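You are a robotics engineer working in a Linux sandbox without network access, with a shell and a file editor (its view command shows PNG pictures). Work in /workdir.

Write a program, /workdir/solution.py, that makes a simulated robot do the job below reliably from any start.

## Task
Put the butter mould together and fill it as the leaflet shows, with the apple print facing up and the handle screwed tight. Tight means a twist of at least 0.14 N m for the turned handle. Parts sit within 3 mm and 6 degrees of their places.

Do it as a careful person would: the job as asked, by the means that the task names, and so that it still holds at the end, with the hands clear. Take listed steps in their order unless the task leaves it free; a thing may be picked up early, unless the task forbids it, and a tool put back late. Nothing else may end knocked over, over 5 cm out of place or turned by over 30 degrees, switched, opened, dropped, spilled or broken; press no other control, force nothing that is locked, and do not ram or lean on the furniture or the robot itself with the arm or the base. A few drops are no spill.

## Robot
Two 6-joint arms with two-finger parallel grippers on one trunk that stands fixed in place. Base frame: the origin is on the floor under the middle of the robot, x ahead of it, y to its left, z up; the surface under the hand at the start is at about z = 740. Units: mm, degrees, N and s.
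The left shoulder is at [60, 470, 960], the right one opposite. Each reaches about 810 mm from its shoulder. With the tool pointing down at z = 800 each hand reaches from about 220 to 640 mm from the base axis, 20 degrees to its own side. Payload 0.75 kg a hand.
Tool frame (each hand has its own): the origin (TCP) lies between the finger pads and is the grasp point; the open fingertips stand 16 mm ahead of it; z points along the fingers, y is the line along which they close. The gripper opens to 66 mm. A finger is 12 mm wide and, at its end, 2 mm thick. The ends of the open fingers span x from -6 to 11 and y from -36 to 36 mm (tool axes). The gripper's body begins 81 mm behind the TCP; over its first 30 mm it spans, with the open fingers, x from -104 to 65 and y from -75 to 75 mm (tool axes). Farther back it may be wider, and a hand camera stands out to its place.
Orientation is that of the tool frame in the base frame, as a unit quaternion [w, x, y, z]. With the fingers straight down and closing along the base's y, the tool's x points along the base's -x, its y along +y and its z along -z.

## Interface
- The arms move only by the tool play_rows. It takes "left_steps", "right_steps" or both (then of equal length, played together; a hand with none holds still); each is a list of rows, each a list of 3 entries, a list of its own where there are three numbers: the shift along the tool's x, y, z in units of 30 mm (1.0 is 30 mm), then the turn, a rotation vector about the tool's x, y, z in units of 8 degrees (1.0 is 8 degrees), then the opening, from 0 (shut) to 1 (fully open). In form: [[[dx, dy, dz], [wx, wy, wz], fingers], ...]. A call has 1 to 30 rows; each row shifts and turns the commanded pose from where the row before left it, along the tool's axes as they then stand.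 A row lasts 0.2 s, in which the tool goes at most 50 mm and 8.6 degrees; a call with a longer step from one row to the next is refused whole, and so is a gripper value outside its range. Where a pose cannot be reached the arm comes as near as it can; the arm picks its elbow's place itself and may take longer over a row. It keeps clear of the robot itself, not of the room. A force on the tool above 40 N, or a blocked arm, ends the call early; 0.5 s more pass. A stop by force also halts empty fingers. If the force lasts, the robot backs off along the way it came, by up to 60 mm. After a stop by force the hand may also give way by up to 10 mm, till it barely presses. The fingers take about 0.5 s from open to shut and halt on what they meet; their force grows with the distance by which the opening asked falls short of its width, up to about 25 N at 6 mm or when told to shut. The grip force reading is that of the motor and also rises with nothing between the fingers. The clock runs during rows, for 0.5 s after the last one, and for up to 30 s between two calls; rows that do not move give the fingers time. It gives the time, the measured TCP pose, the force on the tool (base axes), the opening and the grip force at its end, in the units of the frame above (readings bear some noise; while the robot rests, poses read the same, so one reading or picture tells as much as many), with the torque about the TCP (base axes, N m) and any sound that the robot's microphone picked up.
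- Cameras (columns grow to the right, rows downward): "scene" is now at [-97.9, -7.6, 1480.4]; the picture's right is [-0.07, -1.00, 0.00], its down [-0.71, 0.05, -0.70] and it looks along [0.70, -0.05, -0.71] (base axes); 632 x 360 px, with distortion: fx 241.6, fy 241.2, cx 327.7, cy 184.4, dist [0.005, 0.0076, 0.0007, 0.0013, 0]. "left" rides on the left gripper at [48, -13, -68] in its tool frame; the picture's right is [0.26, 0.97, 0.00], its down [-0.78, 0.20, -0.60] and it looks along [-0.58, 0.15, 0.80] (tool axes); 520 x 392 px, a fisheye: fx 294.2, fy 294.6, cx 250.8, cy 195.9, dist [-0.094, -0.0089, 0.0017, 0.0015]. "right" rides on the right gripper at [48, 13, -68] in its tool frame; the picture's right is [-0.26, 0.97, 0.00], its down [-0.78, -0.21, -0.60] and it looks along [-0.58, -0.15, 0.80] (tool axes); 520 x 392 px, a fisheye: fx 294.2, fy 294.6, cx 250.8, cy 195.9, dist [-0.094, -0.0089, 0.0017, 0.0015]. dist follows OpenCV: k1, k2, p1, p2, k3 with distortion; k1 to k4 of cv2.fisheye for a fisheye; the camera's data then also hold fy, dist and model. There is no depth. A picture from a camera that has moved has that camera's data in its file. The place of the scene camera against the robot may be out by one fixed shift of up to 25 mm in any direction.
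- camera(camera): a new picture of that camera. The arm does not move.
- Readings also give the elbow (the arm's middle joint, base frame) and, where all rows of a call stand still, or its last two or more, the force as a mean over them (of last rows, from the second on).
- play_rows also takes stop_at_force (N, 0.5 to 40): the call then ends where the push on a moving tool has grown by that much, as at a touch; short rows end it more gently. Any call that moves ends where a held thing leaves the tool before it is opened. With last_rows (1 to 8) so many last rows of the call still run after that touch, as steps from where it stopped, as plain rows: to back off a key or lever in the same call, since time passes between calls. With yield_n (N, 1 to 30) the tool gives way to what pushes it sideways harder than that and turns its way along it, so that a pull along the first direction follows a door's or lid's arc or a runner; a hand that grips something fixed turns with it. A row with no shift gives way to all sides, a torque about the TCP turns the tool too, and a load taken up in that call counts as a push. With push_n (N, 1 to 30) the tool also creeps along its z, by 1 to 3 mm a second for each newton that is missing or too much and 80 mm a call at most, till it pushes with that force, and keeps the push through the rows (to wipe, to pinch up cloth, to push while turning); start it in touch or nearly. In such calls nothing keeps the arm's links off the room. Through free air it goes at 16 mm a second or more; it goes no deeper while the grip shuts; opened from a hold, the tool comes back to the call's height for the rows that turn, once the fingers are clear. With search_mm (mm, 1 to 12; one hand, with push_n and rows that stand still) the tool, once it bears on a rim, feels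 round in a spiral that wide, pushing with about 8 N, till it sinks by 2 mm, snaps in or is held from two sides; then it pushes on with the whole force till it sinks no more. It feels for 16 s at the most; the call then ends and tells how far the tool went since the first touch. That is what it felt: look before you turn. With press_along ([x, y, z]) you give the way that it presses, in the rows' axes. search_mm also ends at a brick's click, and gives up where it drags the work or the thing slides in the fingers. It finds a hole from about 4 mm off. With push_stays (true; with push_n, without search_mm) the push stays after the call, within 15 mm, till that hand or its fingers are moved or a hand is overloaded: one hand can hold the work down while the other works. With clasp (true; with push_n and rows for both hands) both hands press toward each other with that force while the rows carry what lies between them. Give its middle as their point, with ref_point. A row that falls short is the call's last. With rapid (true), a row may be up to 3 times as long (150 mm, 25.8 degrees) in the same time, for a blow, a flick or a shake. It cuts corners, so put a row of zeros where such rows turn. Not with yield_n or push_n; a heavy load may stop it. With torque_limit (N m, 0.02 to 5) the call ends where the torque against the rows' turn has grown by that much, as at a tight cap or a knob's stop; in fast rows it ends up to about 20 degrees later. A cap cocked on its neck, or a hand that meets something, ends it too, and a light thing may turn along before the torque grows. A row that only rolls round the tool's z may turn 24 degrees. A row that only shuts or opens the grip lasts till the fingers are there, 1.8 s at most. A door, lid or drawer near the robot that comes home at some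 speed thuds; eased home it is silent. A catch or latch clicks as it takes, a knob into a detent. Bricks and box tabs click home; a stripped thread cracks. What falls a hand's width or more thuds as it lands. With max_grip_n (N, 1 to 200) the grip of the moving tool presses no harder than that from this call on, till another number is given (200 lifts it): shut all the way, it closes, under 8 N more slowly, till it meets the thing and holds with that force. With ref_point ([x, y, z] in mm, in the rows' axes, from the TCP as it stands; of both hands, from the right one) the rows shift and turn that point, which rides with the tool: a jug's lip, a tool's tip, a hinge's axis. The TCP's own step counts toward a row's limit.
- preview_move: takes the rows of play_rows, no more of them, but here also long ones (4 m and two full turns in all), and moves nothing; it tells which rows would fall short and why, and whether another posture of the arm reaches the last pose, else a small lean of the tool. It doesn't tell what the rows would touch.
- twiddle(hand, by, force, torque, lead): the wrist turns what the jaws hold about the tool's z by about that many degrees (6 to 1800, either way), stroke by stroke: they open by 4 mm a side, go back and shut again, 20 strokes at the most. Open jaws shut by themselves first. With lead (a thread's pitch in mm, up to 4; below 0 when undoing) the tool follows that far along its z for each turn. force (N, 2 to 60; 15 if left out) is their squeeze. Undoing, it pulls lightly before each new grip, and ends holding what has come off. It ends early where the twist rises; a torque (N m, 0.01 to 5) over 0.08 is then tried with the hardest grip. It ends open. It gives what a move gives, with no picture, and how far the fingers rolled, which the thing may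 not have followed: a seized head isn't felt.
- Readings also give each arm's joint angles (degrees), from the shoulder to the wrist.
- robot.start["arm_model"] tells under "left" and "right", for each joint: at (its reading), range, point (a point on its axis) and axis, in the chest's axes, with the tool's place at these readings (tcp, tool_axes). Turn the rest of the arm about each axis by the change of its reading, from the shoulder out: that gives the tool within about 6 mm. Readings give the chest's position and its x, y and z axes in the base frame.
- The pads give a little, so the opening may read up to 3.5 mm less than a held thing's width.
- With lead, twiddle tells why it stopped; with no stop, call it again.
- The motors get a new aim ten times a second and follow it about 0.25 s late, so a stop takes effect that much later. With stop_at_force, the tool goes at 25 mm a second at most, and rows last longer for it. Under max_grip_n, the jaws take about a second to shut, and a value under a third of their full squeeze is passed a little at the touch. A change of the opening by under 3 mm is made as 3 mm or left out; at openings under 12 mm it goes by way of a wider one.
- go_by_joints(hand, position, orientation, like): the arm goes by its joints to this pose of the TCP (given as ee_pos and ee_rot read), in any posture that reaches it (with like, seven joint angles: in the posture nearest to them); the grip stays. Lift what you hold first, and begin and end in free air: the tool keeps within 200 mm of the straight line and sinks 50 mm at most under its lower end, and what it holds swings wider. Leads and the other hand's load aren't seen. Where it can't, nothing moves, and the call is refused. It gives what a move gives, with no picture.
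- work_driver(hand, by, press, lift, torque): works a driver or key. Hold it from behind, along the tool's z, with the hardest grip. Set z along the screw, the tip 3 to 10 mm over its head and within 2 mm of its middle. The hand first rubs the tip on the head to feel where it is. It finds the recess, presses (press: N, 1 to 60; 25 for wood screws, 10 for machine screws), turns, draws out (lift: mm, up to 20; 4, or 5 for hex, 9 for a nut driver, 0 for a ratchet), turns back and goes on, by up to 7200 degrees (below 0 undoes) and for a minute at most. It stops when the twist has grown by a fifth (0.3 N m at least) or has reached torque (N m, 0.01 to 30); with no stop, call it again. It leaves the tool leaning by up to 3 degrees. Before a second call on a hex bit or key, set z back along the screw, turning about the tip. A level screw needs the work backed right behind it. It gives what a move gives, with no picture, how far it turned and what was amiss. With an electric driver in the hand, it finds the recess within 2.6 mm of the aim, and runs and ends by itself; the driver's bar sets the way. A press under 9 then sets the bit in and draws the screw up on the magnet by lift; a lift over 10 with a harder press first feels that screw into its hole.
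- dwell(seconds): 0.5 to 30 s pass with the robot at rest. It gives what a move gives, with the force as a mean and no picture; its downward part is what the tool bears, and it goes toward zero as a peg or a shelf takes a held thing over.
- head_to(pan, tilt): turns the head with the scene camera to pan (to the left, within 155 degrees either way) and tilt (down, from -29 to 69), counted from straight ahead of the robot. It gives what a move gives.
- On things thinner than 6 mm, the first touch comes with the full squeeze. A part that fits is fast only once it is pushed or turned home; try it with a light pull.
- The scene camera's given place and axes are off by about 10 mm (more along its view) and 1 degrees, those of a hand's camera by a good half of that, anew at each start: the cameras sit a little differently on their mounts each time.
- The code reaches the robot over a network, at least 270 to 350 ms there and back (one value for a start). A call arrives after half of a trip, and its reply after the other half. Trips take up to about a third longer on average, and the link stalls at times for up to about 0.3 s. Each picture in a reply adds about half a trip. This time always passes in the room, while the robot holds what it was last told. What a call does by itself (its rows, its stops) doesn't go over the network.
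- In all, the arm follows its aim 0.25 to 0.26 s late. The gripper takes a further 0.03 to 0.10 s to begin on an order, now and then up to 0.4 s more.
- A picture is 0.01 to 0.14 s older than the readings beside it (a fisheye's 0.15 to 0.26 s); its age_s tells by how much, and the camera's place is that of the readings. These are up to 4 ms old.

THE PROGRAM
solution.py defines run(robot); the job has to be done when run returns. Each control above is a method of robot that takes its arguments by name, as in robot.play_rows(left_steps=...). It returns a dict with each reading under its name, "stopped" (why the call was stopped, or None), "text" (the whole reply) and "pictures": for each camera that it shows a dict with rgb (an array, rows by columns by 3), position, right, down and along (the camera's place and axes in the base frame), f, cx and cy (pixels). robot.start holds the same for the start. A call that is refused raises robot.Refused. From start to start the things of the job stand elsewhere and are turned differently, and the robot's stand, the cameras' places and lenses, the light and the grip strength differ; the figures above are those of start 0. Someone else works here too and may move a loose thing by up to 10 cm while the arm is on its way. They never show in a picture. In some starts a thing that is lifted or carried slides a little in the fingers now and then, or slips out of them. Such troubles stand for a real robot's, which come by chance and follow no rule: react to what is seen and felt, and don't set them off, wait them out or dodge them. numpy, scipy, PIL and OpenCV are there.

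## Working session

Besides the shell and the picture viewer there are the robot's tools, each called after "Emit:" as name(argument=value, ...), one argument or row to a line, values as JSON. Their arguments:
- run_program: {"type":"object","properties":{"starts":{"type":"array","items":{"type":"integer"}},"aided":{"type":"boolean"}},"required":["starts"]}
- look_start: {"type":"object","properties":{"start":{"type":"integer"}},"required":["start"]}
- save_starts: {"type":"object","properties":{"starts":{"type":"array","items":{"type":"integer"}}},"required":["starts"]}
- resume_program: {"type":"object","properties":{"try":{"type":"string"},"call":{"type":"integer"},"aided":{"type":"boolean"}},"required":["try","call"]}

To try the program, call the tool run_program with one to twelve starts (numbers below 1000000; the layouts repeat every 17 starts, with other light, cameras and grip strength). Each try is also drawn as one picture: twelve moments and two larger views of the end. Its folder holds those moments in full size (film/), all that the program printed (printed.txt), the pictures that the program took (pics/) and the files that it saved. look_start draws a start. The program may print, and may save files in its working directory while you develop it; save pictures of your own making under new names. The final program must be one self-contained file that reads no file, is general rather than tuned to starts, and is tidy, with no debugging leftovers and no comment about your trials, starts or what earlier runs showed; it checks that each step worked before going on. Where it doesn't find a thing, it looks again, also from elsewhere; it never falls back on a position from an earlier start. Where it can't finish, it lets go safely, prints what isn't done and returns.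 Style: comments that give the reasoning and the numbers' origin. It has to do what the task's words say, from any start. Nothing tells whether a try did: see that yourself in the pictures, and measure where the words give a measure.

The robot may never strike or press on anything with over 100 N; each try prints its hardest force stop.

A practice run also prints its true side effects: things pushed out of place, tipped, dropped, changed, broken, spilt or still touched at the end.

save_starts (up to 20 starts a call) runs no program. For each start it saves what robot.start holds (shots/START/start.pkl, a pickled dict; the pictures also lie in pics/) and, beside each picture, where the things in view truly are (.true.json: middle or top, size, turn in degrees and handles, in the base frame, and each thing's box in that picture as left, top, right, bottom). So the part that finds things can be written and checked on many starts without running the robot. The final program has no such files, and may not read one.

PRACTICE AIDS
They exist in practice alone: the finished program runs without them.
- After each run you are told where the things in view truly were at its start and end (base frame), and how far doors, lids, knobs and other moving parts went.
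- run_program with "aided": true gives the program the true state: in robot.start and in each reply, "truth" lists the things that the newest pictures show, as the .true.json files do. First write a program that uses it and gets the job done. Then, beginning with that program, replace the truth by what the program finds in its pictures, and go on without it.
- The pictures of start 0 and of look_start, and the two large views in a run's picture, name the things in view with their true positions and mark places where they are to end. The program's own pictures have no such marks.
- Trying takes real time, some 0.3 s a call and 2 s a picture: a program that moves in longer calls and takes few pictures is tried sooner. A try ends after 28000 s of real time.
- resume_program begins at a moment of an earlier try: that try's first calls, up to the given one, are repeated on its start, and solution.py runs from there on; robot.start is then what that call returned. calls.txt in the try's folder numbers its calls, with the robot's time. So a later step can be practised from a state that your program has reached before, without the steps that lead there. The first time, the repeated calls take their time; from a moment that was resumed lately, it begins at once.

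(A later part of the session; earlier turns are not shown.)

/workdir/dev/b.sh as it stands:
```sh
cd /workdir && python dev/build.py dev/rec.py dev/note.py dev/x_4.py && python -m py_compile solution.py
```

```bash
cd /workdir && cat src/f_arm.py src/g_plan.py
```

```text
# -------------------------------------------------------------------- motion

def read_pose(reply, side):
    w, x, y, z = reply[side + "_ee_rot"]
    return pose(Rotation.from_quat([x, y, z, w]).as_matrix(), reply[side + "_ee_pos"])


def between(A, B, n):
    """n poses on the straight way from A to B, the last one B."""
    turning = unstep(inv(A) @ B)[3:]
    return np.array([pose((A @ turn(*turning * t))[:3, :3], A[:3, 3] + t * (B - A)[:3, 3]) for t in np.arange(1, n + 1) / n])


class Arm(Linkage):
    """Drives one arm to true poses.

    Friction lets each joint rest anywhere within a band round its command, which is up to 10 mm at
    the tool. A shake of the command half as wide again as that band hardly moves the arm but takes it
    to the band's middle, to about 0.7 mm. What then still lacks (sag, load) is learnt and added.
    """

    # Half the band of each joint, measured by moving it to and fro: the hand 300 mm out from the shoulder, and 520 mm.
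    BAND_NEAR, BAND_FAR = np.array([[0.16, 0.6, 0.48, 0.24, 0.3, 0.26], [0.16, 0.95, 0.48, 0.24, 0.3, 0.26]])
    SAG_FAR = np.array([0.0, -0.7, 0.0, 0.0, 0.0, 0.0])  # what the command has to add against the arm's weight
    PHASE = np.array([1, 0, 2, 3, 0, 1])  # in rows, four to a shake; chosen so that the joints do not add up

    def __init__(self, world, robot, side):
        self.robot, self.command = robot, read_pose(robot.start, side)
        super().__init__(world, side, solve_joints(side, self.command))
        self.opening, self.width = 66.0, robot.start[side + "_gripper_width"]
        self.bias, self.lessons = np.zeros(6), 0  # lessons: how often the bias was corrected at this place
        self.adrift = False  # whether the robot's command is known only roughly
        self.parked, self.held, self.grip = False, None, None

    def friction(self, path):
        """The band and the sag at each of a path's joint readings."""
        out = UPPER_ARM * np.sin(np.radians(path[:, 1:2] + ELBOW_KINK)) + FOREARM * np.sin(np.radians(path[:, 1:2] + path[:, 2:3]))
        far = ramp(out, 300, 520)
        return self.BAND_NEAR + far * (self.BAND_FAR - self.BAND_NEAR), far * self.SAG_FAR

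    def pose(self):
        return self.tool.pose()

    def call(self, control, **options):
        """Runs one of the robot's controls. Returns why it ended early, if it did."""
        reply = getattr(self.robot, control)(**options)
        for arm in self.world.arms:
            arm.moved_to(solve_joints(arm.side, read_pose(reply, arm.side)))
            arm.width = reply[arm.side + "_gripper_width"]
        self.reply = reply
        why = reply["stopped"] or next((key for key in reply if "out of reach" in key), None)
        if why or "push_n" in options:
            self.command, self.adrift = read_pose(reply, self.side), "the commanded pose is now the measured" not in str(why)
        return why

    def play(self, commands, pace=1.0, **options):
        """Plays a list of commanded poses as rows."""
        rows, poses = [], []
        for target in commands:
            v = unstep(inv(self.command) @ target)
            n = int(max(np.linalg.norm(v[:3]) / 48, np.linalg.norm(v[3:]) / 8.4) / pace) + 1  # a row's limits
            for T in between(self.command, target, n):
                v, self.command = unstep(inv(self.command) @ T), T
                rows.append([(v[:3] / 30).tolist(), (v[3:] / 8).tolist(), self.opening / 66])
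                poses.append(T)
        for i in range(0, len(rows), 30):
            why = self.call("play_rows", **{self.side + "_steps": rows[i:i + 30]}, **options)
            stop = re.match(r"stopped in row (\d+).*force on the tool passed", why or "")
            if stop and pace > 0.1:
                # Far out, friction and load alone can read as 40 N; going on slowly cures that.
                note("FORCE", why[:18], self.side, self.q)
                return self.play(poses[i + int(stop[1]) - 1:], 0.12 if pace == 1 else 0.06, **options)
            if why:
                raise Trouble(why)

    def follow(self, path, push):
        """Commands a path of joint readings; push is what each row adds against friction, in bands."""
        band, sag = self.friction(path)
        self.play([chain(self.side, q)[0] for q in np.clip(path + push * band + sag + self.bias, JOINT_LOW - 4, JOINT_HIGH + 0.3)])

    def sweep(self, corners, pace):
        """Goes through joint readings at an even pace (mm a row), easing in and out, since jerks read as forces."""
        corners = [self.q, *corners]
        fine = np.vstack([[self.q]] + [np.linspace(a, b, 13)[1:] for a, b in zip(corners, corners[1:])])
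        tips = np.array([chain(self.side, q)[0][:3, 3] for q in fine])
        rows = np.maximum(np.linalg.norm(np.diff(tips, axis=0), axis=1) / pace,
                          (np.abs(np.diff(fine, axis=0)) / [4, 4, 4, 6, 6, 7]).max(1))
        rows = np.r_[0, np.cumsum(rows + 1e-9)]
        n = int(rows[-1]) + 3
        ease = np.minimum(np.minimum(np.arange(1, n + 1), np.arange(n, 0, -1)), 2.5)
        path = np.array([np.interp(np.cumsum(ease) / ease.sum() * rows[-1], rows, c) for c in fine.T]).T
        path[1:-1] = (path[:-2] + 2 * path[1:-1] + path[2:]) / 4
        self.follow(path, np.clip(np.diff(path, axis=0, prepend=[self.q]) * 5, -1, 1))
        self.lessons = 0

    def travel(self, goal):
        """Goes to joint readings by a clear way."""
        self.sweep(route(self, goal), 10.0 if self.laden() else 16.0 if self.held else 30.0)

    def laden(self):
        return self.held is not None and self.held.kind == "base"

    def line(self, T, pace=4.0, start=None):
        """Goes straight to a true pose, so many mm a row, under a shake that dies away there. Returns what the joints lack."""
        start = self.pose() if start is None else start
        v = unstep(inv(start) @ T)
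        poses = between(start, T, int(max(np.linalg.norm(v[:3]) / pace, np.linalg.norm(v[3:]) / (0.5 * pace))) + 2)
        path = self.joints_for(np.array([*poses, *[T] * 12]))
        if joint_room(path).min() < -0.1:
            raise Trouble(f"the {self.side} arm cannot reach")
        k, width = np.arange(len(path))[:, None], 0.5 if self.laden() else 1.55
        self.follow(path, width * np.minimum((len(path) - 1 - k) / 14, 1) * np.cos((k + self.PHASE) * np.pi / 2))
        return path[-1] - self.q

    def settle(self, T, within=1.5, tries=4):
        """Goes straight to a pose in free air and corrects until it is that near (twice as much in height)."""
        for _ in range(tries):
            lack, self.lessons = self.line(T), self.lessons + 1
            # A small lack is mostly the shake's own scatter, so it is averaged; a large one is taken nearly whole.
            error = np.linalg.norm((self.pose() - T)[:3, 3] * [1, 1, 0.5])
            self.bias += (0.85 if error > 2.5 else max(0.85 / self.lessons, 0.35)) * np.clip(lack, -2.5, 2.5)
            if self.adrift:
                self.command = chain(self.side, self.q + self.friction(self.q[None])[1][0])[0]
                self.bias, self.lessons, self.adrift = np.zeros(6), 0, False
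            if error < within:
                break

    def feel_in(self, force, width):
        """Presses down and feels round in a spiral until the held part sinks into its place."""
        why = self.call("play_rows", **{self.side + "_steps": [[[0, 0, 0], [0, 0, 0], self.opening / 66]] * 5},
                        push_n=force, search_mm=width, press_along=(-self.command[2, :3]).tolist())
        note("feel", why and why[28:70], self.reply.get(f"the {self.side} tool went since the first touch"))
        self.anchor()

    def anchor(self):
        """After a push the robot's command is not known; a stop at the lightest touch sets it to the measured pose."""
        if self.adrift:
            why = self.call("play_rows", **{self.side + "_steps": [[(-self.command[2, :3] / 30).tolist(), [0, 0, 0], self.opening / 66]] * 6},
                            stop_at_force=0.5)
            note("anchor", why and why[:50], self.adrift)
            if not why:
                self.command = read_pose(self.reply, self.side)

    def roll(self, angle, pace, **options):
        """Turns the hand about its own axis, so many degrees a row. Returns why it ended early, if it did."""
        rows = int(abs(angle) / pace) + 1
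        for n in [30] * (rows // 30) + [rows % 30] * (rows % 30 > 0):
            self.command = self.command @ turn(z=angle * n / rows)
            why = self.call("play_rows", **{self.side + "_steps": [[[0, 0, 0], [0, 0, angle / rows / 8], self.opening / 66]] * n}, **options)
            if why:
                return why

    def twist(self):
        """The torque with which the held thing resists a roll (N m)."""
        return -np.dot(self.reply[self.side + "_wrist_torque"], read_pose(self.reply, self.side)[:3, 2])

    def set_opening(self, width, **options):
        self.opening = float(np.clip(width, 0, 66))
        self.play([self.command] * 3, **options)

    def picture(self, mask=True):
        picture = Picture(self.robot.camera(camera=self.side)["pictures"][self.side], self)
        if mask:
            self.world.mask_robot(picture)
        return picture


# ------------------------------------------------------------------ planning

@functools.lru_cache(maxsize=64)
def hand_points(width):
    """Points over the hand in tool axes, and the room that each needs: none at the tips, more farther back."""
    fingers = [np.linspace(c[i], c[i + 1], n).reshape(-1, 3) for c in Fingers(width).corners for i, n in ((0, 9), (1, 4))]
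    body = [(x, y, z) for x in np.linspace(-104, 65, 9) for y in np.linspace(-75, 75, 8) for z in (-81, -130)
            if z == -81 or x in (-104, 65) or abs(y) == 75]
    camera = [(x, y, z) for x, z in ((45, -66), (66, -54), (78, -73)) for y in (-35, -12, 12, 35)]
    P = np.vstack([*fingers, body, camera])
    return P, np.minimum(0.06 * np.linalg.norm(P[:, ::2] - [3.5, 16], axis=1), 6.0)


HAND = Shape("dark", [(-104, 78, -78, 78, -230, -54), (-25, 22, -65, 65, -54, 16)])  # a hand as an obstacle to the other


def clearance(world, P, ignore=()):
    """How far each point is from the table, from what stands on it, and from the robot's trunk and shoulders."""
    x, y, z = np.moveaxis(P, -1, 0)
    room = np.min([z - TABLE - world.relief[cells(P)], np.maximum(x - 175, z - 832), np.hypot(x - 60, abs(y) - 470) - 115], 0)
    for body in world.bodies:
        if body not in ignore:
            near = np.linalg.norm(P - body.middle(), axis=-1) < body.shape.radius + np.minimum(room, 40)
            room[near] = np.minimum(room[near], body.shape.distance(apply(inv(body.pose()), P[near])))
    return room


def gaps(body, poses, others):
    """Seen from above, how far the body and its riders keep from the others at each of the poses; -1 off the table."""
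    taken = np.zeros(GRID.shape[:2], np.uint8)
    for other in others:
        if not other.rides_on(body):
            cv2.fillConvexPoly(taken, cv2.convexHull(np.int32(cells(apply(other.pose(), other.shape.points))[::-1]).T.copy()), 1)
    room = np.where(body.world.free, CELL * cv2.distanceTransform(1 - taken, cv2.DIST_L2, 3).clip(0, 50), -1)
    P = np.vstack([apply(inv(body.pose()) @ b.pose(), np.vstack([b.shape.points[::3], b.shape.skin[::3]])) for b in body.group()])
    return room[cells(P @ poses[:, :3, :3].transpose(0, 2, 1) + poses[:, None, :3, 3])].min(1)


def leaning(x, y, z, azimuth, lean):
    """The tool pose whose fingertips reach down to a point, leaning toward an azimuth with the camera underneath."""
    return shift(x, y, z + 5 * abs(np.sin(np.radians(lean)))) @ turn(z=azimuth) @ turn(y=-lean) @ DOWN @ shift(-3.5, 0, -16)


class Grip:
    """One way to pinch a part: the tool's pose in the part's axes before the fingers shut, and after."""

    def __init__(self, before, after, width, cost, skew=0):
        self.before, self.after, self.width, self.cost, self.skew = before, after, width, cost, skew
        self.gape = width and min(width + 16 + 0.8 * abs(skew), 66.0)  # the opening with which to come down


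def pinches(places, top, depth, azimuth, width, skews=(0,), cost=0.0, roll=0):
    """Grips that go so deep under the top at places (x, y), closing across the azimuth.

    The pads stay flat on the part however the hand leans about the closing line, and leaning outward
    adds up to 120 mm of reach. A part may also be met askew or rolled: it turns as the fingers shut.
    """
    grips = []
    for (x, y), way, lean, skew in itertools.product(places, (azimuth, azimuth + 180), range(-30, 51, 5), skews):
        place = shift(x, y, top - depth) @ turn(z=way)
        G = leaning(0.5 * depth * np.tan(np.radians(lean)), 0, 0, 0, lean)
        grips.append(Grip(place @ turn(z=skew) @ turn(x=roll) @ G, place @ G, width,
                          cost + np.hypot(x, y) / 30 + (lean / 35) ** 2 + abs(skew) / 25 + 0.5 * bool(skew), skew))
    return grips


def pinches_round(places, top, depth, width, cost):
    """Grips from all sides, for a peg; without a width, the shut fingers are set on the places."""
    return [g for azimuth in range(0, 180, 15) for g in pinches(places, top, depth, azimuth, width, cost=cost)]


def knob_pinches(pitches, skews=(0,)):
    """Grips across the handle's knob; the pitch is the angle between the hand and the handle's axis."""
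    return [Grip(shift(z=29.5) @ turn(x=skew) @ G, shift(z=29.5) @ G, 33.4, abs(skew) / 25, skew)
            for pitch, way, skew in itertools.product(pitches, (0, 180), skews)
            for G in [turn(y=pitch) @ turn(z=way) @ DOWN @ shift(-3, 0, -6)]]


def along(*xs):
    return [(x, 0) for x in xs]


def across(*ys):
    return [(0, y) for y in ys]


# Grips that carry a part. The base is taken by the ridge between its slots.
GRIPS = {
    "base": pinches(along(0, -20, 20), 23.5, 7.5, 0, 58),
    "print": pinches(along(0, -20, 20, -35, 35), 12, 9.5, 0, 57)
    + [g for roll in (-4, 4) for g in pinches(along(0, -20, 20, -35, 35), 12, 8.5, 0, 57, cost=1.5, roll=roll)],
    "side": pinches(along(0, -20, 20, -36, 36), 76, 28, 0, 12, (0, -12, 12)),
    "end": pinches(across(0, -10, 10), 66, 22, 90, 10) + pinches(across(0, -10, 10), 66, 14, 90, 10, (0, -15, 15), 0.5),
    "clamp": pinches(across(0, -18, 18, -32, 32), 37, 10.5, 90, 10, (0, -15, 15, -30, 30, -45, 45)),
    "butter": pinches(along(0, -12, 12), 44, 12, 0, 54),
    "press": pinches(along(0, -20, 20), 16, 8, 0, 56.5) + pinches_round(along(0), 30, 11, 7.5, 1.5),
    "handle": knob_pinches(np.arange(40, 141, 2.5)),
}
# Holds that are only good for sliding a thing along the table. The print board is hooked by a hole.
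SLIDING_GRIPS = {
    "base": pinches(along(-60, 60, -78, 78), 23.5, 7.5, 0, 58) + pinches_round(along(-39, 39), 33, 7, 7.5, 1.0),
    "print": pinches_round(along(-39, 39), 12.8, 0, 0, 0.0),
    "end": pinches(across(0, -10, 10), 66, 14, 90, 10, (-25, 25), 0.5),
    "handle": knob_pinches(np.arange(40, 141, 5), (-20, 20, -35, 35, -50, 50)),
}
SCREWING_GRIPS = [Grip(G, G, 33.4, 0.0) for way in range(0, 360, 15) for G in [shift(z=29.5) @ turn(z=way) @ DOWN]]
# A side that was pushed outward stays wedged in its slot at 9 degrees. These holds straddle it there, set for where it stands upright.
LEANING = shift(z=0.8) @ turn(x=9)
RIGHTING_GRIPS = [Grip(inv(LEANING) @ g.before, g.after, g.width, g.cost) for g in pinches(along(0, -20, 20), 76, 20, 0, 32)]
APPROACH = 45.0  # a grip or a seat is come to from this far above


def reach_cost(arm, T, rise=APPROACH):
    """The cost of working at and above each tool pose: it rises toward the joints' limits and is infinite at them."""
    room = np.minimum(joint_room(arm.joints_for(T)), joint_room(arm.joints_for(shift(z=max(rise, APPROACH)) @ T)))
    return np.where(room > 0.08, 2 * (1 - np.minimum(room, 1)) ** 2, np.inf)


@contextlib.contextmanager
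def supposing(body, T):
    """Plan as though the body, and all that rides on it, stood at T."""
    local = body.local
    body.set_pose(T)
    yield
    body.local = local


def crowding(world, tool, opening, ignore=()):
    """The cost of the hand's being near things at a tool pose and on the way down to it."""
    P, need = hand_points(opening)
    P = apply(tool, P)
    room = (clearance(world, np.array([P, P + [0, 0, APPROACH / 2]]), ignore) - need).min(0)
    return np.inf if room.min() < 0 else 0.7 * ramp(room[need > 3].min(), 8, 0)


def best_transfer(world, body, grips, goals, goal_cost=0.0, rise=APPROACH):
    """The cheapest (cost, arm, grip, goal's number) that takes the body from where it is to one of the goals."""
    start, goals = body.pose(), np.reshape(goals, (-1, 4, 4))
    before, after, cost = (np.array([getattr(g, name) for g in grips]) for name in ("before", "after", "cost"))
    costs = np.full((2, len(goals), len(grips)), np.inf)
    for arm, table in zip(world.arms, costs):
        here = cost + reach_cost(arm, start @ before)
        able = np.isfinite(here)
        table[:, able] = here[able] + reach_cost(arm, goals[:, None] @ after[able], rise) + np.reshape(goal_cost, (-1, 1))
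    best, crowd, tries = (np.inf, None, None, None), {}, 1500
    for a, k, i in zip(*np.unravel_index(np.argsort(costs, axis=None), costs.shape)):
        if costs[a, k, i] >= best[0] or not tries:
            break
        if i not in crowd:
            crowd[i] = crowding(world, start @ before[i], grips[i].gape)
        if costs[a, k, i] + crowd[i] < best[0]:
            tries -= 1
            with supposing(body, goals[k]):
                total = costs[a, k, i] + crowd[i] + crowding(world, goals[k] @ after[i], grips[i].width and grips[i].width + 5)
            if total < best[0]:
                best = total, world.arms[a], grips[i], k
    return best


def onward_cost(arms, grips, starts, goals, rise=APPROACH):
    """For each of the starts, the cost of the best transfer to one of the goals, by reach alone."""
    before, after, cost = (np.array([getattr(g, name) for g in grips]) for name in ("before", "after", "cost"))
    best = np.full(len(starts), np.inf)
    for arm in arms:
        there = cost + reach_cost(arm, goals[:, None] @ after, rise).min(0)
        for i in np.argsort(there)[:min(np.isfinite(there).sum(), 150)]:
            best = np.minimum(best, there[i] + reach_cost(arm, starts @ before[i]))
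    return best


def within_reach(arm, T, back):
    """The joints for pose T, drawn back toward the shoulder by so much (to no nearer than 420 mm), and
    as much more as it takes."""
    inward = (SHOULDER[arm.side] - T[:3, 3]) * [1, 1, 0]
    back = np.clip(np.linalg.norm(inward) - 420, 0, back)
    q = arm.joints_for(np.array([shift(*unit(inward) * d) @ T for d in np.arange(back, back + 200, 8)]))
    return q[np.argmax(joint_room(q) > 0.05)]


def route(arm, goal):
    """Joint corners of the lowest way to the goal's joints on which the hand and its load keep clear."""
    def room(points):
        return np.minimum(clearance(arm.world, points, load), HAND.distance(apply(inv(arm.other.pose()), points))) - need

    P, need = hand_points(max(arm.opening, arm.width))
    load = arm.tool.group()
    for body in load:
        P = np.vstack([P, apply(inv(arm.pose()) @ body.pose(), body.shape.points[::2])])
    need, ends, best = np.pad(need, (0, len(P) - len(need))), (arm.pose(), arm.pose_at(goal)), (-np.inf, None)
    for back, rise in itertools.product((0, 130), (0, 25, 50, 80, 110, 150, 190)):
        lifts = [max(min(U[2, 3] for U in ends) + rise - T[2, 3], 0) for T in ends]
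        corners = [within_reach(arm, shift(z=lift) @ T, back) for T, lift in zip(ends, lifts) if lift > 5 or back] + [goal]
        path = np.vstack([np.linspace(a, b, int(np.abs(b - a).max() / 2) + 2)[1:] for a, b in zip([arm.q, *corners], corners)])
        cloud = np.array([apply(arm.pose_at(q), P) for q in path])
        # Each point keeps 18 mm, except that it may come and go from wherever it begins and ends.
        allowed = [room(apply(T, P)) - 3 + 0.25 * np.linalg.norm(cloud - apply(T, P), axis=-1) for T in ends]
        spare = (room(cloud) - np.minimum(np.minimum(*allowed), 18)).min()
        if spare >= 0:
            return corners
        best = max(best, (spare, corners), key=lambda option: option[0])
    if best[0] < -10:
        raise Trouble(f"no clear way for the {arm.side} arm")
    return best[1]


def viewpoint(arm, point, distance, swing=0):
    """Joints that put a point in the free upper half of the camera's picture, the hand swung by about so much."""
    azimuth = heading(point - SHOULDER[arm.side]) + swing
    direction = unit(np.array([-0.38, -0.008 * arm.camera.local[1, 3], 0.92]))
    options = np.array(list(itertools.product(range(-90, 91, 15), range(-20, 31, 10), range(0, 151, 30))))
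    T = np.array([shift(*point) @ turn(z=azimuth + a) @ turn(y=-10 - b) @ DOWN
                  @ shift(*-arm.camera.local[:3, 3] - (distance + c) * direction) for a, b, c in options])
    cost = reach_cost(arm, T) + ((options / [40, 25, 60]) ** 2).sum(1) + ramp(arm.joints_for(T)[:, 2], 125, 150) * 3
    for i in np.argsort(cost)[:np.isfinite(cost).sum()]:
        if clearance(arm.world, apply(T[i], hand_points(arm.width)[0])).min() > 35:
            return arm.joints_for(T[i])
    raise Trouble(f"the {arm.side} hand finds no place to look from")
```

```bash
cd /workdir && cat dev/note.py dev/rec.py dev/n.sh dev/ed.py; sh dev/b.sh; wc -l solution.py
```

```text
np.set_printoptions(suppress=True,linewidth=170,precision=1)
def _f(x):
    if isinstance(x,(float,np.floating)): return round(float(x),2)
    if isinstance(x,dict): return ' '.join(f'{k}:{_f(v)}' for k,v in x.items())
    if isinstance(x,tuple): return ' '.join(str(_f(v)) for v in x)
    if isinstance(x,np.ndarray): return '['+' '.join(f'{v:.1f}' for v in x.ravel())+']'
    return x
ROBOT=None
def note(*a):
    line=' '.join(str(v) for v in [f'[{len(ROBOT.log)-1+globals().get("OFFSET",0) if ROBOT else 0}]',*[_f(x) for x in a]])
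    real=ROBOT is not None and type(ROBOT._r).__name__!="Fake"
    if real: open('notes.txt','a').write(line+'\n')
    if not real or str(a[0]).isupper(): print(line[:150])
import pickle as _pickle
class Recorder:
    def __init__(s,robot):
        s._r=robot;s.start=robot.start;s.Refused=robot.Refused;s.log=[('start',{},dict(robot.start))];s.truth=robot.start.get('truth')
    def __getattr__(s,name):
        f=getattr(s._r,name)
        def g(**kw):
            r=f(**kw);s.log.append((name,kw,dict(r)))
            if r.get('truth'): s.truth=r['truth']
            return r
        return g
    def dump(s):
        out=[]
        for n,kw,r in s.log:
            r=dict(r)
            if r.get('pictures'):
                r['pictures']={k:{**p,'rgb':cv2.imencode('.png',np.asarray(p['rgb']))[1]} for k,p in r['pictures'].items()}
            out.append((n,kw,r))
        _pickle.dump(out,open('log.pkl','wb'))
# notes of a run between two call numbers, without the routine lines
awk -v a=$2 -v b=$3 '{n=substr($1,2)+0} n>=a && n<=b' /workdir/runs/$1*/notes.txt | grep -vE "${4:- (hold|mould) }" | cut -c1-${5:-120}
def sub(path,a,b,n=1):
    path='/workdir/'+path;s=open(path).read();assert s.count(a)>=1,(path,a);open(path,'w').write(s.replace(a,b,n))
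def between(path,a,b,new):
    "replace from the start of a up to the start of b"
    path='/workdir/'+path;s=open(path).read();i=s.index(a);j=s.index(b,i) if b else len(s);open(path,'w').write(s[:i]+new+s[j:])
2029 solution.py
```

Emit:
run_program(
  starts=[17,22],
)

```text
start 17: the program ran to its end; ended at 1695 s after 534 calls; force stops 0; side effects: none; picture: runs/030_start17/film.png
truly, at the start (base frame, mm): mould base middle [554.0, -38.0, 756.0], turned 99.0 degrees; apple print board middle [392.0, 120.0, 746.0], turned 152.0 degrees; grooved side middle [603.0, 261.0, 786.0], turned -103.0 degrees; end board middle [534.0, -257.0, 781.0], turned -22.0 degrees; mould clamp middle [594.0, -395.0, 759.0], turned -104.0 degrees; grooved side middle [658.0, 248.0, 786.0], turned 77.0 degrees; end board middle [583.0, -276.0, 781.0], turned -22.0 degrees; mould clamp middle [573.0, -486.0, 759.0], turned 89.0 degrees; butter block middle [359.0, -119.0, 762.0], turned 78.0 degrees; pressing board middle [484.0, 362.0, 755.0], turned -132.0 degrees; turned handle middle [660.0, -269.0, 757.0], turned -129.0 degrees; butter slate middle [445.0, -270.0, 743.0], turned -90.0 degrees; short rack middle [559.0, -267.0, 750.0], turned -112.0 degrees; long rack middle [630.0, 254.0, 750.0], turned -103.0 degrees
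truly, at the end (base frame, mm): mould base middle [318.0, -21.0, 756.0], turned -46.0 degrees; grooved side middle [292.0, -45.0, 792.0], turned -46.0 degrees; end board middle [357.0, -62.0, 797.0], turned 133.0 degrees; mould clamp middle [369.0, -74.0, 824.0], turned -46.0 degrees; grooved side middle [344.0, 4.0, 792.0], turned 134.0 degrees; end board middle [279.0, 21.0, 797.0], turned 133.0 degrees; mould clamp middle [267.0, 33.0, 824.0], turned 134.0 degrees; pressing board middle [318.0, -20.0, 835.0], turned -48.0 degrees; turned handle middle [318.0, -20.0, 857.0], turned 138.0 degrees
[87] TROUBLE stopped in row 29 (right hand): the held thing left the tool; the commanded pose is now the measured one
[95] LOST base
[358] TROUBLE the butter is not seen in its seat
[366] TROUBLE the butter is out of reach
[374] LOST butter
The mould is put together and filled, and its handle is tight.

start 22: the program ran to its end; ended at 2525 s after 799 calls; force stops 0; side effects: none; picture: runs/030_start22/film.png
truly, at the start (base frame, mm): mould base middle [434.0, 87.0, 756.0], turned 129.0 degrees; apple print board middle [656.0, 431.0, 746.0], turned 88.0 degrees; grooved side middle [533.0, 359.0, 786.0], turned -95.0 degrees; end board middle [541.0, -102.0, 781.0], turned -7.0 degrees; mould clamp middle [725.0, -333.0, 759.0], turned -173.0 degrees; grooved side middle [589.0, 354.0, 786.0], turned 85.0 degrees; end board middle [592.0, -108.0, 781.0], turned -7.0 degrees; mould clamp middle [586.0, -230.0, 759.0], turned 153.0 degrees; butter block middle [440.0, -175.0, 769.0], turned -142.0 degrees; pressing board middle [305.0, 395.0, 755.0], turned -15.0 degrees; turned handle middle [457.0, -315.0, 757.0], turned 68.0 degrees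; butter slate middle [452.0, -131.0, 743.0], turned -79.0 degrees; long rack middle [561.0, 356.0, 750.0], turned -95.0 degrees; short rack middle [566.0, -105.0, 750.0], turned -97.0 degrees; leaflet middle [802.0, 15.0, 873.0], turned -83.0 degrees
truly, at the end (base frame, mm): mould base middle [314.0, -17.0, 759.0], turned -60.0 degrees; grooved side middle [283.0, -34.0, 794.0], turned -61.0 degrees; end board middle [342.0, -64.0, 801.0], turned -61.0 degrees; mould clamp middle [277.0, 50.0, 824.0], turned -60.0 degrees; grooved side middle [345.0, 2.0, 795.0], turned 119.0 degrees; end board middle [286.0, 34.0, 798.0], turned -60.0 degrees; mould clamp middle [350.0, -79.0, 828.0], turned -60.0 degrees; pressing board middle [313.0, -14.0, 837.0], turned -63.0 degrees; turned handle middle [313.0, -14.0, 859.0], turned 122.0 degrees
[125] TROUBLE the print is not where it was
[134] LOST print
[147] TROUBLE the print is not where it was
[155] LOST print
[155] LOST side
[186] LOST print
[248] LOST end
[268] TROUBLE no clear way for the left arm
[284] LOST long rack
[340] AGAIN side [-6.2 0.0 5.7 -0.5 4.5 0.6]
[423] STRAIGHTEN left
[470] STRAIGHTEN left
[533] AGAIN clamp [0.3 0.6 4.2 -0.0 0.2 0.2]
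[592] AGAIN butter [-0.5 -1.5 42.5 -0.5 -0.4 0.1]
[610] TROUBLE the butter is not seen in its seat
[618] LOST short rack
[618] LOST short rack
[618] TROUBLE the butter is out of reach
[626] LOST press
[626] LOST butter
The mould is put together and filled, and its handle is tight.
```

View /workdir/runs/030_start17/film.png

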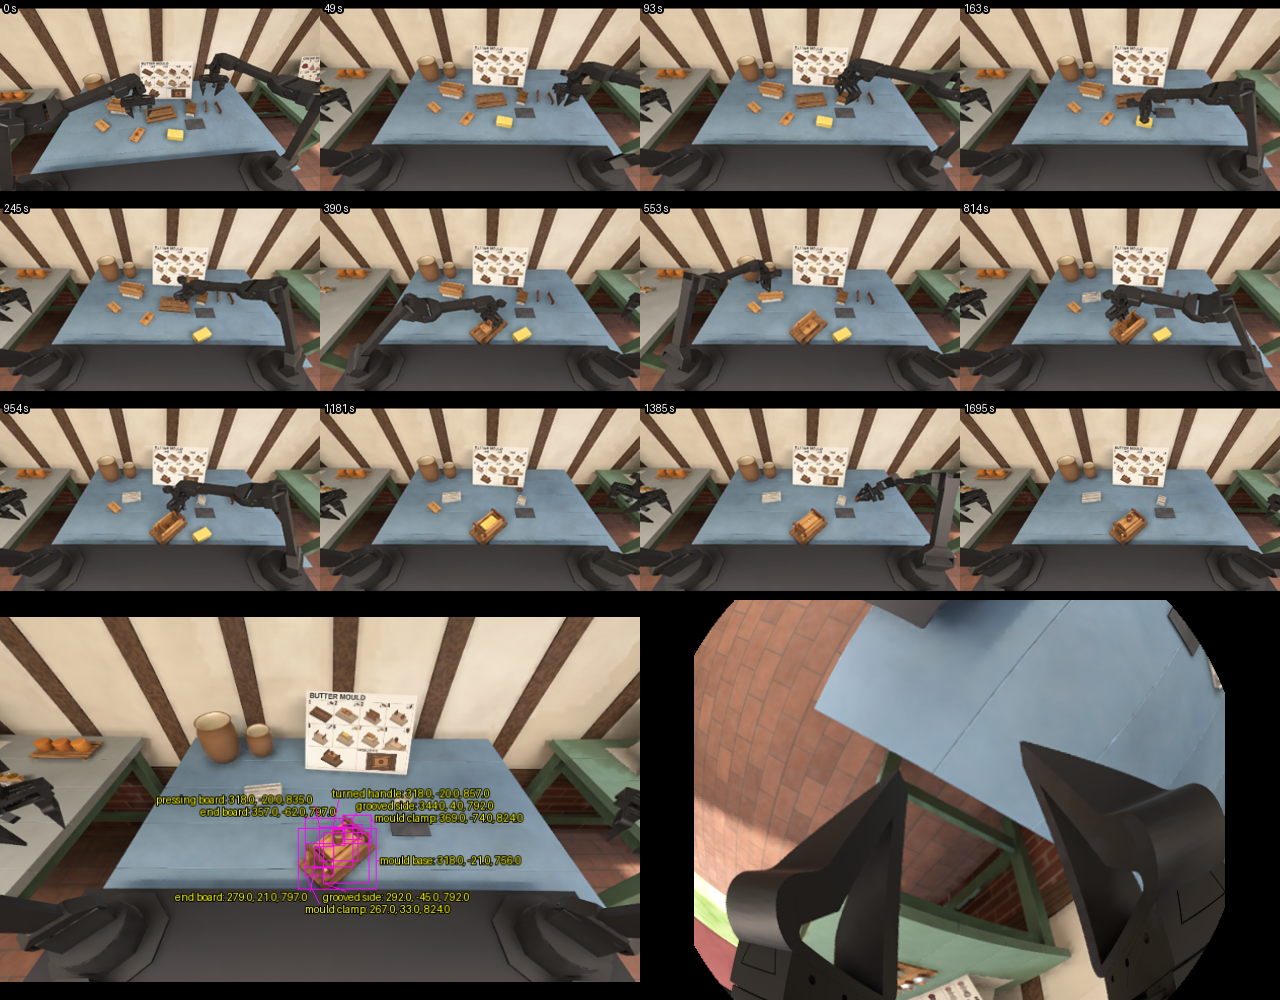

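View /workdir/runs/030_start22/film.png

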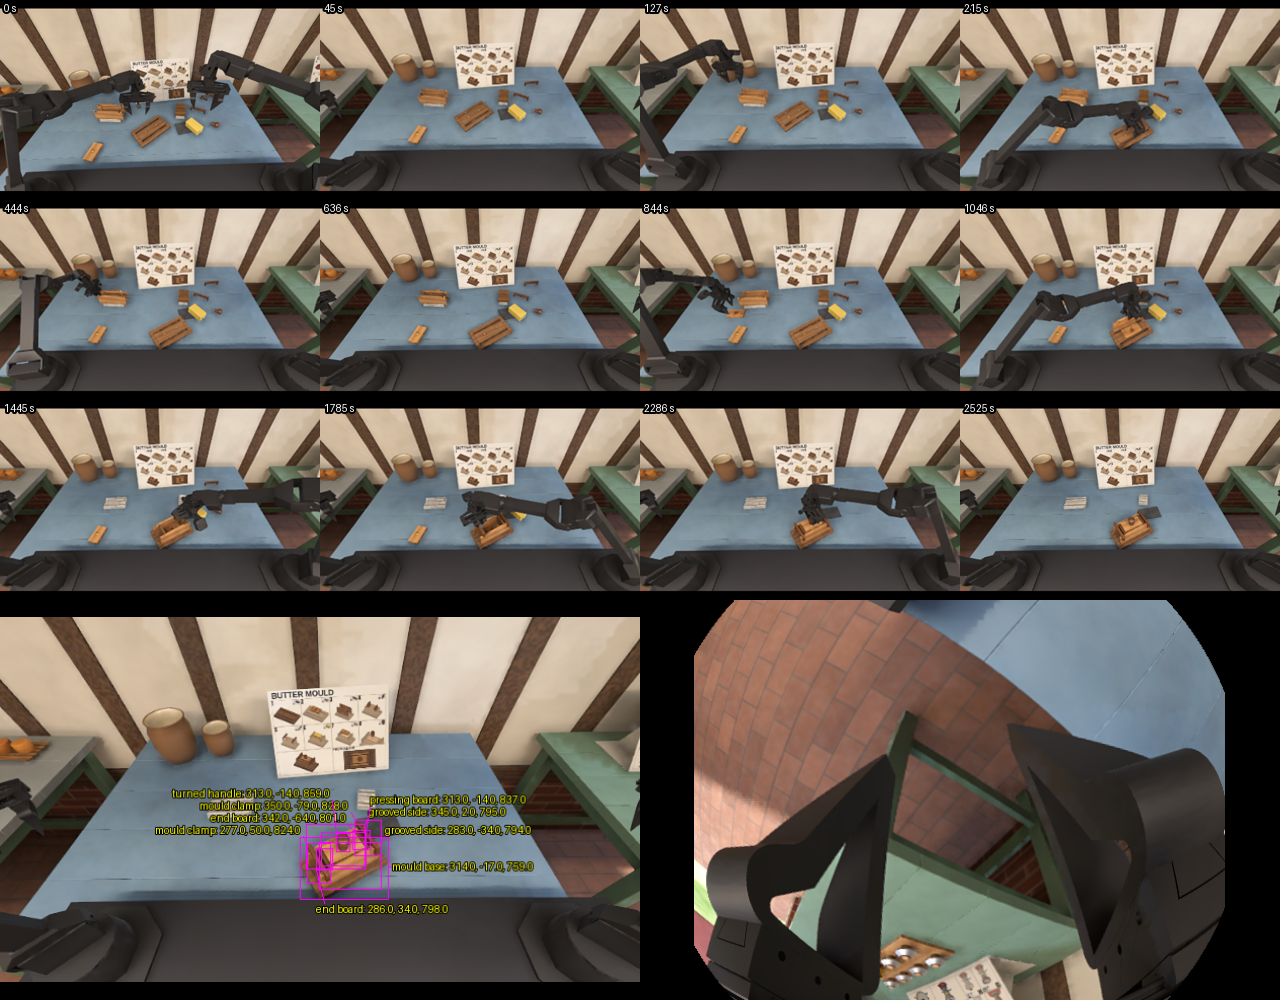

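```bash
cd /workdir; ls runs/030_start17 | head -40; sh dev/n.sh 030_start17 60 125; sh dev/n.sh 030_start17 335 540
```

```text
calls.txt
ck115.pkl
ck143.pkl
ck155.pkl
ck184.pkl
ck216.pkl
ck247.pkl
ck280.pkl
ck308.pkl
ck334.pkl
ck366.pkl
ck374.pkl
ck403.pkl
ck424.pkl
ck444.pkl
ck469.pkl
ck481.pkl
ck494.pkl
ck507.pkl
ck526.pkl
ck60.pkl
ck78.pkl
ck95.pkl
film
film.png
log.pkl
notes.txt
pics
printed.txt
solution.py
[60] find ['long rack', 'side', 'side'] 0.84 [651.3 261.7 749.3]
[60] find ['short rack', 'end', 'end'] None None
[60] find ['end'] 0.84 [565.2 -253.6 773.3]
[60] find ['short rack', 'end'] 0.89 [587.3 -262.9 749.3]
[60] find ['butter'] 0.94 [384.0 -116.1 760.2]
[60] find ['print'] 0.91 [413.4 124.4 746.7]
[60] find ['press'] 0.88 [503.5 368.4 755.5]
[60] find ['clamp'] 0.87 [625.3 -390.6 758.7]
[60] find ['clamp'] 0.88 [605.4 -482.5 758.7]
[60] find ['handle'] 0.89 [688.3 -263.5 756.7]
[60] find ['slate'] 0.89 [472.3 -267.6 743.5]
[60] site 202 [340.0 -20.0 135.0] 1.52 ['butter']
[60] nearer butter inf 1.46 carry right [-111.0 73.3 3.4 1.0 0.1 41.7] 0
[62] confirm butter 0.88 [0.1 0.2 1.5 0.0 0.1 -0.1]
[65] confirm butter 0.91 [-0.1 0.2 0.1 0.0 0.1 -0.1]
[66] at grip [-0.2 -0.4 0.5 -0.1 0.1 0.0]
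[67] gripped 52.7 5.3
[75] set down [0.3 -1.3 -1.7 -0.4 -0.1 0.1]
[78] confirm butter 0.94 [-1.9 0.4 0.7 0.0 -0.1 -0.3]
[78] site 202 [340.0 -20.0 135.0] 1.52 []
[78] nearer base inf 5.73 slide right [-27.0 75.3 0.0 -0.0 0.0 -20.0] 0
[80] confirm base 0.85 [0.1 0.6 0.2 -0.0 -0.2 0.0]
[83] confirm base 0.86 [0.1 0.1 0.4 -0.0 -0.1 0.0]
[84] at grip [-0.9 -0.6 -1.1 0.1 -0.1 0.1]
[85] gripped 7.6 31.9
[87] TROUBLE stopped in row 29 (right hand): the held thing left the tool; the commanded pose is now the measured one
[95] LOST base
[95] find ['base'] 0.84 [535.8 -63.0 757.0]
[95] site 202 [340.0 -20.0 135.0] 1.52 []
[97] confirm base 0.78 [-0.7 0.8 -0.1 0.1 -0.1 0.1]
[100] confirm base 0.78 [-0.2 0.1 0.1 -0.0 -0.0 -0.1]
[101] at grip [1.0 -0.1 -1.4 -0.2 0.2 -0.2]
[102] gripped 57.7 31.9
[112] set down [-0.2 1.9 1.6 0.2 0.2 0.1]
[115] confirm base 0.78 [0.2 -0.2 0.9 0.1 0.2 -0.0]
[115] plan print 0.0 left [-3.5 0.0 18.5 -180.0 0.0 0.0] 0
[119] confirm print 0.93 [0.6 -0.9 1.2 -0.0 0.0 -0.1]
[122] confirm print 0.91 [0.1 -0.1 -0.3 -0.0 0.1 -0.0]
[123] at grip [0.2 -0.2 0.0 0.2 0.0 0.1]
[124] gripped 55.7 32.6
[336] confirm butter 0.89 [0.7 -1.7 0.2 -0.1 0.0 -0.1]
[339] confirm butter 0.86 [0.5 -0.3 0.1 -0.0 0.0 -0.0]
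[340] at grip [-0.7 -0.8 0.2 0.0 -0.0 0.1]
[341] gripped 52.4 5.4
[345] wait [-0.7 0.5 77.2 0.3 -0.3 -0.0]
[348] hover [-4.0 -0.8 63.5 -0.4 1.7 0.1]
[350] hover [0.6 -0.0 59.4 0.0 -0.1 0.1]
[351] down 50 [-0.6 0.7 48.1 0.2 0.0 -0.0] [-2.2 -4.5 -3.9]
[352] down 38 [0.2 -0.5 39.5 -0.2 -0.1 -0.1] [-2.0 -3.3 -1.7]
[353] down 26 [-1.5 0.6 24.3 0.2 0.1 -0.3] [-2.5 -6.2 -4.0]
[354] down 22.29 [-0.6 0.9 20.9 0.3 -0.0 -0.3] [-0.3 -1.5 -2.9]
[355] end [2.1 0.7 21.9 0.2 -2.3 -0.2]
[358] seated butter 0.76 [2.7 0.3 -3.7 -0.2 0.1 -0.7] [np.False_, np.False_]
[358] TROUBLE the butter is not seen in its seat
[366] plan butter inf None
[366] nearer butter inf inf carry None
[366] TROUBLE the butter is out of reach
[374] LOST butter
[374] find ['butter'] None None
[374] find in butter base 0.91
[374] plan press 0.02 left [-2.4 0.0 24.7 -179.8 0.0 7.9] 0
[379] confirm press 0.93 [-0.1 0.4 0.4 0.0 -0.0 -0.0]
[384] confirm press 0.96 [0.1 -0.2 -0.1 0.0 -0.0 0.0]
[385] at grip [-0.4 1.0 -1.2 -0.3 -0.0 -0.0]
[386] gripped 55.9 32.3
[391] wait [-3.2 -4.6 40.7 -1.2 0.6 1.1]
[395] hover [-0.3 -0.4 21.9 -0.3 -0.0 -0.1]
[397] hover [0.4 0.6 16.1 -0.0 -0.1 0.2]
[398] down 6.5 [-0.2 -0.4 6.7 -0.1 0.1 0.1] [6.0 -10.1 -0.5]
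[399] down 4.26 [1.6 0.0 4.0 -0.2 -0.3 -0.2] [-4.0 8.1 -2.4]
[400] end [2.0 0.0 4.1 -0.1 -0.2 -0.4]
[403] seated press 0.94 [1.8 0.4 0.8 0.2 0.2 -0.4] [np.False_, np.False_]
[403] plan handle inf None
[403] nearer handle inf 4.56 carry right [0.0 -56.2 -117.2 -142.0 -0.0 -0.0] 0
[407] confirm handle 0.87 [0.5 -1.9 -0.5 -0.3 -0.0 0.0]
[410] confirm handle 0.86 [-0.1 0.1 -0.0 0.0 -0.0 0.0]
[411] at grip [0.6 -0.1 0.3 -0.0 -0.1 0.1]
[412] gripped 32.4 31.9
[421] set down [0.8 -1.4 0.2 -0.0 -0.0 0.3]
[424] confirm handle 0.83 [0.6 0.3 0.7 -0.4 -0.1 0.0]
[424] plan handle inf None
[424] nearer handle inf 1.06 carry right [-16.7 0.7 20.0 -127.1 0.4 -127.1] 0
[427] confirm handle 0.93 [0.4 0.0 0.2 0.5 0.0 0.0]
[431] confirm handle 0.93 [0.1 0.4 0.2 0.0 0.0 -0.0]
[433] at grip [-0.6 -0.9 0.3 0.2 -0.1 -0.2]
[434] gripped 32.4 32.1
[441] set down [-0.2 2.1 0.1 0.0 0.4 -0.4]
[444] confirm handle 0.95 [0.2 -0.1 -0.1 -0.0 0.0 0.1]
[444] plan handle 0.0 right [0.0 0.0 29.5 -180.0 0.0 0.0] 0
[447] confirm handle 0.94 [-0.8 -0.5 -0.1 0.0 0.0 0.0]
[451] confirm handle 0.91 [0.0 0.0 0.2 0.0 -0.0 0.3]
[452] at grip [0.3 -0.8 0.0 0.3 0.1 0.3]
[453] gripped 31.3 32.5
[458] wait [0.7 -0.6 42.1 -0.9 1.0 0.1]
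[461] hover [0.0 0.2 19.5 -0.3 -0.0 -0.0]
[463] hover [0.1 -0.3 15.6 -0.4 -0.0 -0.0]
[464] down 6.5 [-0.1 -1.2 6.1 -0.3 0.0 0.0] [1.8 4.3 0.9]
[465] down -1 [-0.4 -1.0 1.0 -0.2 0.1 -0.0] [-5.1 -10.9 0.0]
[466] end [-0.5 -0.5 1.6 0.0 -0.2 0.1]
[469] seated handle 0.89 [-1.0 -0.1 0.6 0.1 -0.1 -0.0] [np.False_, np.False_]
[472] confirm handle 0.89 [-0.6 0.9 0.6 0.1 -0.0 0.0]
[474] confirm handle 0.91 [-0.2 -0.0 0.1 -0.0 -0.0 0.0]
[475] at grip [1.2 0.3 -1.5 0.2 0.1 0.3]
[476] gripped 32.2 31.7
[481] confirm handle 0.88 [-1.9 0.7 0.6 0.0 -0.4 0.0]
[481] stroke right -148.26 False [-2.7 -0.1 -0.5 0.1 -0.6 0.0]
[484] confirm handle 0.92 [-0.5 0.1 0.3 0.0 -0.0 0.0]
[487] confirm handle 0.9 [0.0 -0.0 0.1 0.1 -0.0 -0.0]
[488] at grip [0.2 0.3 -2.6 0.1 0.2 0.2]
[489] gripped 32.4 32.3
[494] confirm handle 0.93 [-0.3 0.7 0.3 -0.0 -0.0 0.0]
[494] stroke right -149.04 False [-2.6 -1.1 -1.3 -0.2 -0.5 -0.0]
[497] confirm handle 0.91 [-0.5 0.1 0.1 0.1 0.0 0.0]
[499] confirm handle 0.89 [0.1 0.1 0.1 0.1 -0.0 -0.0]
[501] at grip [-0.4 0.7 -0.1 0.0 -0.2 0.3]
[502] gripped 32.2 32.4
[507] confirm handle 0.91 [0.9 0.2 0.2 -0.0 -0.1 0.0]
[507] stroke right -148.63 False [-1.8 -0.9 -2.6 -0.7 -0.6 0.0]
[510] confirm handle 0.94 [-0.3 0.1 0.4 0.1 -0.0 0.0]
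[512] confirm handle 0.92 [0.1 -0.3 0.0 0.0 -0.0 -0.0]
[513] at grip [-0.1 -0.5 -1.6 0.0 -0.0 0.0]
[514] gripped 32.4 31.8
[523] twist 5.44 [1.8 23.3 23.0 26.2 27.1 25.2 27.8 31.8]
[526] confirm handle 0.85 [0.5 0.9 -0.1 -0.2 -0.0 0.0]
[526] stroke right -148.74 True [-0.9 -0.7 -2.8 -0.9 -0.4 0.0]
[532] inspect [('side', [0.4, 35.8, 14.5]), ('side', [-1.0, -35.3, 14.4]), ('end', [57.3, 0.5, 25.2]), ('end', [-57.1, -
```

```bash
cd /workdir && ls -l --time-style=full-iso runs/030_start17 runs/030_start22 | awk '{print $7,$9}' | sort | sed -n '1,8p;20,24p;50,70p'; sh dev/n.sh 030_start22 55 345 " (hold|mould|gripped|at) "
```

```text
 
 
 
 
 
00:00:00.000000000 calls.txt
00:00:00.000000000 calls.txt
00:00:00.000000000 film.png
13:48:44.058485073 ck134.pkl
13:48:46.121378880 ck143.pkl
13:49:26.273448407 ck155.pkl
13:51:08.478612995 ck184.pkl
13:53:10.168245531 ck216.pkl
14:11:23.175984993 pics
14:11:23.390408500 notes.txt
14:11:23.394408500 printed.txt
14:11:31.142408783 log.pkl
14:11:44.912882338 ck547.pkl
14:12:07.826410124 film
14:13:16.618238681 ck572.pkl
14:15:56.736562968 ck618.pkl
14:17:24.502386626 ck657.pkl
14:18:52.306401263 ck684.pkl
14:19:55.894167443 ck702.pkl
14:21:36.162968006 ck729.pkl
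14:22:28.297157099 ck742.pkl
14:23:31.983343743 ck756.pkl
14:24:33.338163966 ck770.pkl
14:25:42.356494832 ck791.pkl
14:25:52.840613527 pics
14:25:53.541099685 notes.txt
14:25:53.541099685 printed.txt
14:26:00.934440573 log.pkl
14:26:51.878442435 film
[60] find ['long rack', 'side', 'side'] 0.84 [577.6 351.3 749.4]
[60] find ['short rack', 'end', 'end'] None None
[60] find ['end'] 0.79 [557.9 -107.4 773.3]
[60] find ['short rack', 'end'] 0.84 [630.9 -118.6 749.3]
[60] find ['butter'] 0.96 [452.7 -181.3 767.8]
[60] find ['print'] 0.88 [672.7 426.3 746.7]
[60] find ['press'] 0.85 [320.3 391.5 755.5]
[60] find ['clamp'] 0.87 [599.5 -236.7 758.7]
[60] find ['clamp'] 0.86 [738.5 -344.4 758.7]
[60] find ['handle'] 0.92 [466.8 -322.7 756.7]
[60] find ['slate'] None None
[60] site 117 [320.0 -20.0 120.0] 1.52 []
[62] confirm base 0.8 [1.1 -0.7 0.1 0.0 -0.1 0.0]
[65] confirm base 0.75 [-0.2 0.2 0.1 -0.0 0.0 -0.1]
[77] set down [-1.7 -0.3 3.3 0.1 0.5 -0.1]
[80] confirm base 0.76 [0.0 0.1 3.2 0.0 0.7 0.1]
[80] site 117 [320.0 -20.0 120.0] 1.52 []
[84] confirm base 0.73 [-0.8 3.1 2.8 0.1 0.6 -0.3]
[87] confirm base 0.75 [0.4 -0.0 1.1 -0.7 0.6 -0.1]
[100] set down [-1.8 3.0 3.7 0.7 0.4 0.5]
[103] confirm base 0.78 [0.9 0.4 2.8 0.3 -1.5 0.1]
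[103] site 117 [320.0 -20.0 120.0] 1.51 []
[105] confirm base 0.8 [-0.4 0.5 0.3 0.0 -0.1 0.0]
[107] confirm base 0.79 [-0.2 0.0 0.2 0.0 -0.1 0.1]
[118] set down [-1.4 2.7 1.8 0.6 0.2 -0.1]
[121] confirm base 0.77 [-0.7 0.3 0.8 0.0 -0.5 -0.2]
[121] plan print 3.52 left [38.5 0.0 18.5 0.0 180.0 0.0] 0
[121] nearer print 3.52 4.59 slide left [42.0 27.1 -0.0 0.0 -0.0 40.0] 0
[125] confirm print 0.0 [0.0 0.0 0.0 -0.0 -0.0 -0.0]
[125] TROUBLE the print is not where it was
[134] LOST print
[134] find ['print'] 0.81 [694.2 360.2 746.7]
[134] find ['slate'] None None
[134] site 0 [321.6 -17.0 -60.4] 0.03 []
[134] plan print inf None
[134] nearer print inf 5.47 slide left [46.1 110.8 0.0 0.0 0.0 -40.0] 0
[137] confirm print 0.94 [-0.5 0.8 0.7 0.0 0.1 -0.1]
[140] confirm print 0.95 [-0.2 0.2 -0.2 -0.0 0.0 0.0]
[147] confirm print 0.0 [0.0 0.0 0.0 0.0 0.0 0.0]
[147] TROUBLE the print is not where it was
[155] LOST print
[155] LOST side
[155] find in side long rack 0.0
[155] find in side long rack 0.0
[155] find ['long rack', 'side'] None None
[155] find ['side'] None None
[155] find ['print'] 0.8 [657.3 386.0 746.7]
[155] find ['slate'] None None
[186] LOST print
[186] find in side long rack 0.0
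[186] find in side long rack 0.0
[186] find ['long rack', 'side'] None None
[186] find ['side'] None None
[186] find ['print'] None None
[186] find ['slate'] None None
[217] find in side long rack 0.71
[217] find ['print'] None None
[217] find ['slate'] None None
[248] LOST end
[248] find in end short rack 0.0
[248] find in end short rack 0.1
[248] find ['short rack', 'end'] 0.83 [528.0 -106.4 749.3]
[248] find ['print'] 0.85 [657.7 385.5 746.6]
[248] find ['slate'] None None
[248] site 0 [324.2 -15.0 -60.1] 0.04 []
[248] plan print inf None
[248] nearer print inf 4.42 slide left [70.8 37.3 -0.0 0.0 -0.0 40.0] 0
[250] confirm print 0.93 [1.2 1.4 0.5 0.0 -0.0 -0.1]
[252] confirm print 0.99 [0.1 -0.0 -0.3 0.0 -0.0 0.1]
[260] confirm print 0.95 [-1.8 1.6 0.5 -0.0 0.0 1.5]
[260] site 0 [324.0 -15.1 -60.0] 0.04 []
[260] plan print 1.35 left [23.5 0.0 18.5 0.0 180.0 0.0] 0
[262] confirm print 0.98 [0.2 0.1 0.2 -0.0 0.0 0.1]
[264] confirm print 0.98 [0.1 -0.1 -0.1 -0.0 0.0 -0.0]
[268] TROUBLE no clear way for the left arm
[275] set down [-0.4 -1.1 0.0 -0.3 -0.1 0.1]
[278] confirm print 0.96 [-0.4 -0.1 0.1 -0.0 0.0 0.0]
[284] LOST long rack
[284] find ['long rack', 'side', 'side'] 0.86 [564.3 346.1 749.3]
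[284] find ['slate'] None None
[284] site 0 [324.0 -14.9 -60.0] 0.04 []
[284] plan print 0.67 left [23.5 0.0 18.5 0.0 180.0 0.0] 0
[286] confirm print 0.96 [0.1 0.1 0.4 -0.0 0.0 -0.0]
[290] confirm print 0.96 [-0.0 0.0 -0.2 -0.0 0.0 0.1]
[298] wait [0.7 4.2 33.1 1.4 -0.6 0.4]
[303] hover [1.0 0.3 18.7 -0.1 -0.4 -0.3]
[308] hover [-1.1 -0.7 12.0 -0.3 0.0 0.1]
[309] down 5 [0.7 -1.3 9.2 -0.1 -0.3 -0.1] [0.1 -0.5 4.3]
[310] down -1 [2.1 -1.4 8.7 0.1 -0.6 -0.2] [-0.6 0.4 7.2]
[311] feel : it sank and bears again, or is held from [0.8, 1.4, -8.1]
[312] end [-1.4 -0.2 0.3 0.0 -1.3 0.2]
[315] seated print 0.93 [-1.0 0.3 0.5 -0.1 -1.3 0.4] []
[315] plan side 0.0 left [-3.5 0.0 64.0 -180.0 0.0 0.0] 0
[317] confirm side 0.93 [-0.1 0.2 0.2 0.1 -0.1 -0.0]
[320] confirm side 0.86 [0.0 0.3 -0.0 0.0 0.0 -0.0]
[328] wait [-1.6 -4.3 46.6 -1.4 1.2 -0.1]
[332] hover [-0.6 -1.2 31.9 -0.1 -0.1 0.1]
[334] hover [-0.0 -0.3 28.2 -0.1 -0.1 0.2]
[335] down 18 [-0.8 0.0 16.7 -0.0 -0.1 0.0] [4.5 -6.1 -1.5]
[336] down 6 [-2.0 0.0 9.1 -0.2 0.2 -0.1] [-5.1 8.4 -1.7]
[337] down -1 [-3.2 0.1 5.3 -0.1 0.5 -0.1] [-3.4 6.3 1.5]
[338] feel None [-0.2, -0.8, -2.5]
[339] anchor stopped in row 2 (left hand): the force on the too True
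[340] end [-6.2 0.0 5.7 -0.5 4.5 0.6]
[340] AGAIN side [-6.2 0.0 5.7 -0.5 4.5 0.6]
[342] wait [1.5 0.5 35.9 0.0 -1.2 -0.0]
```

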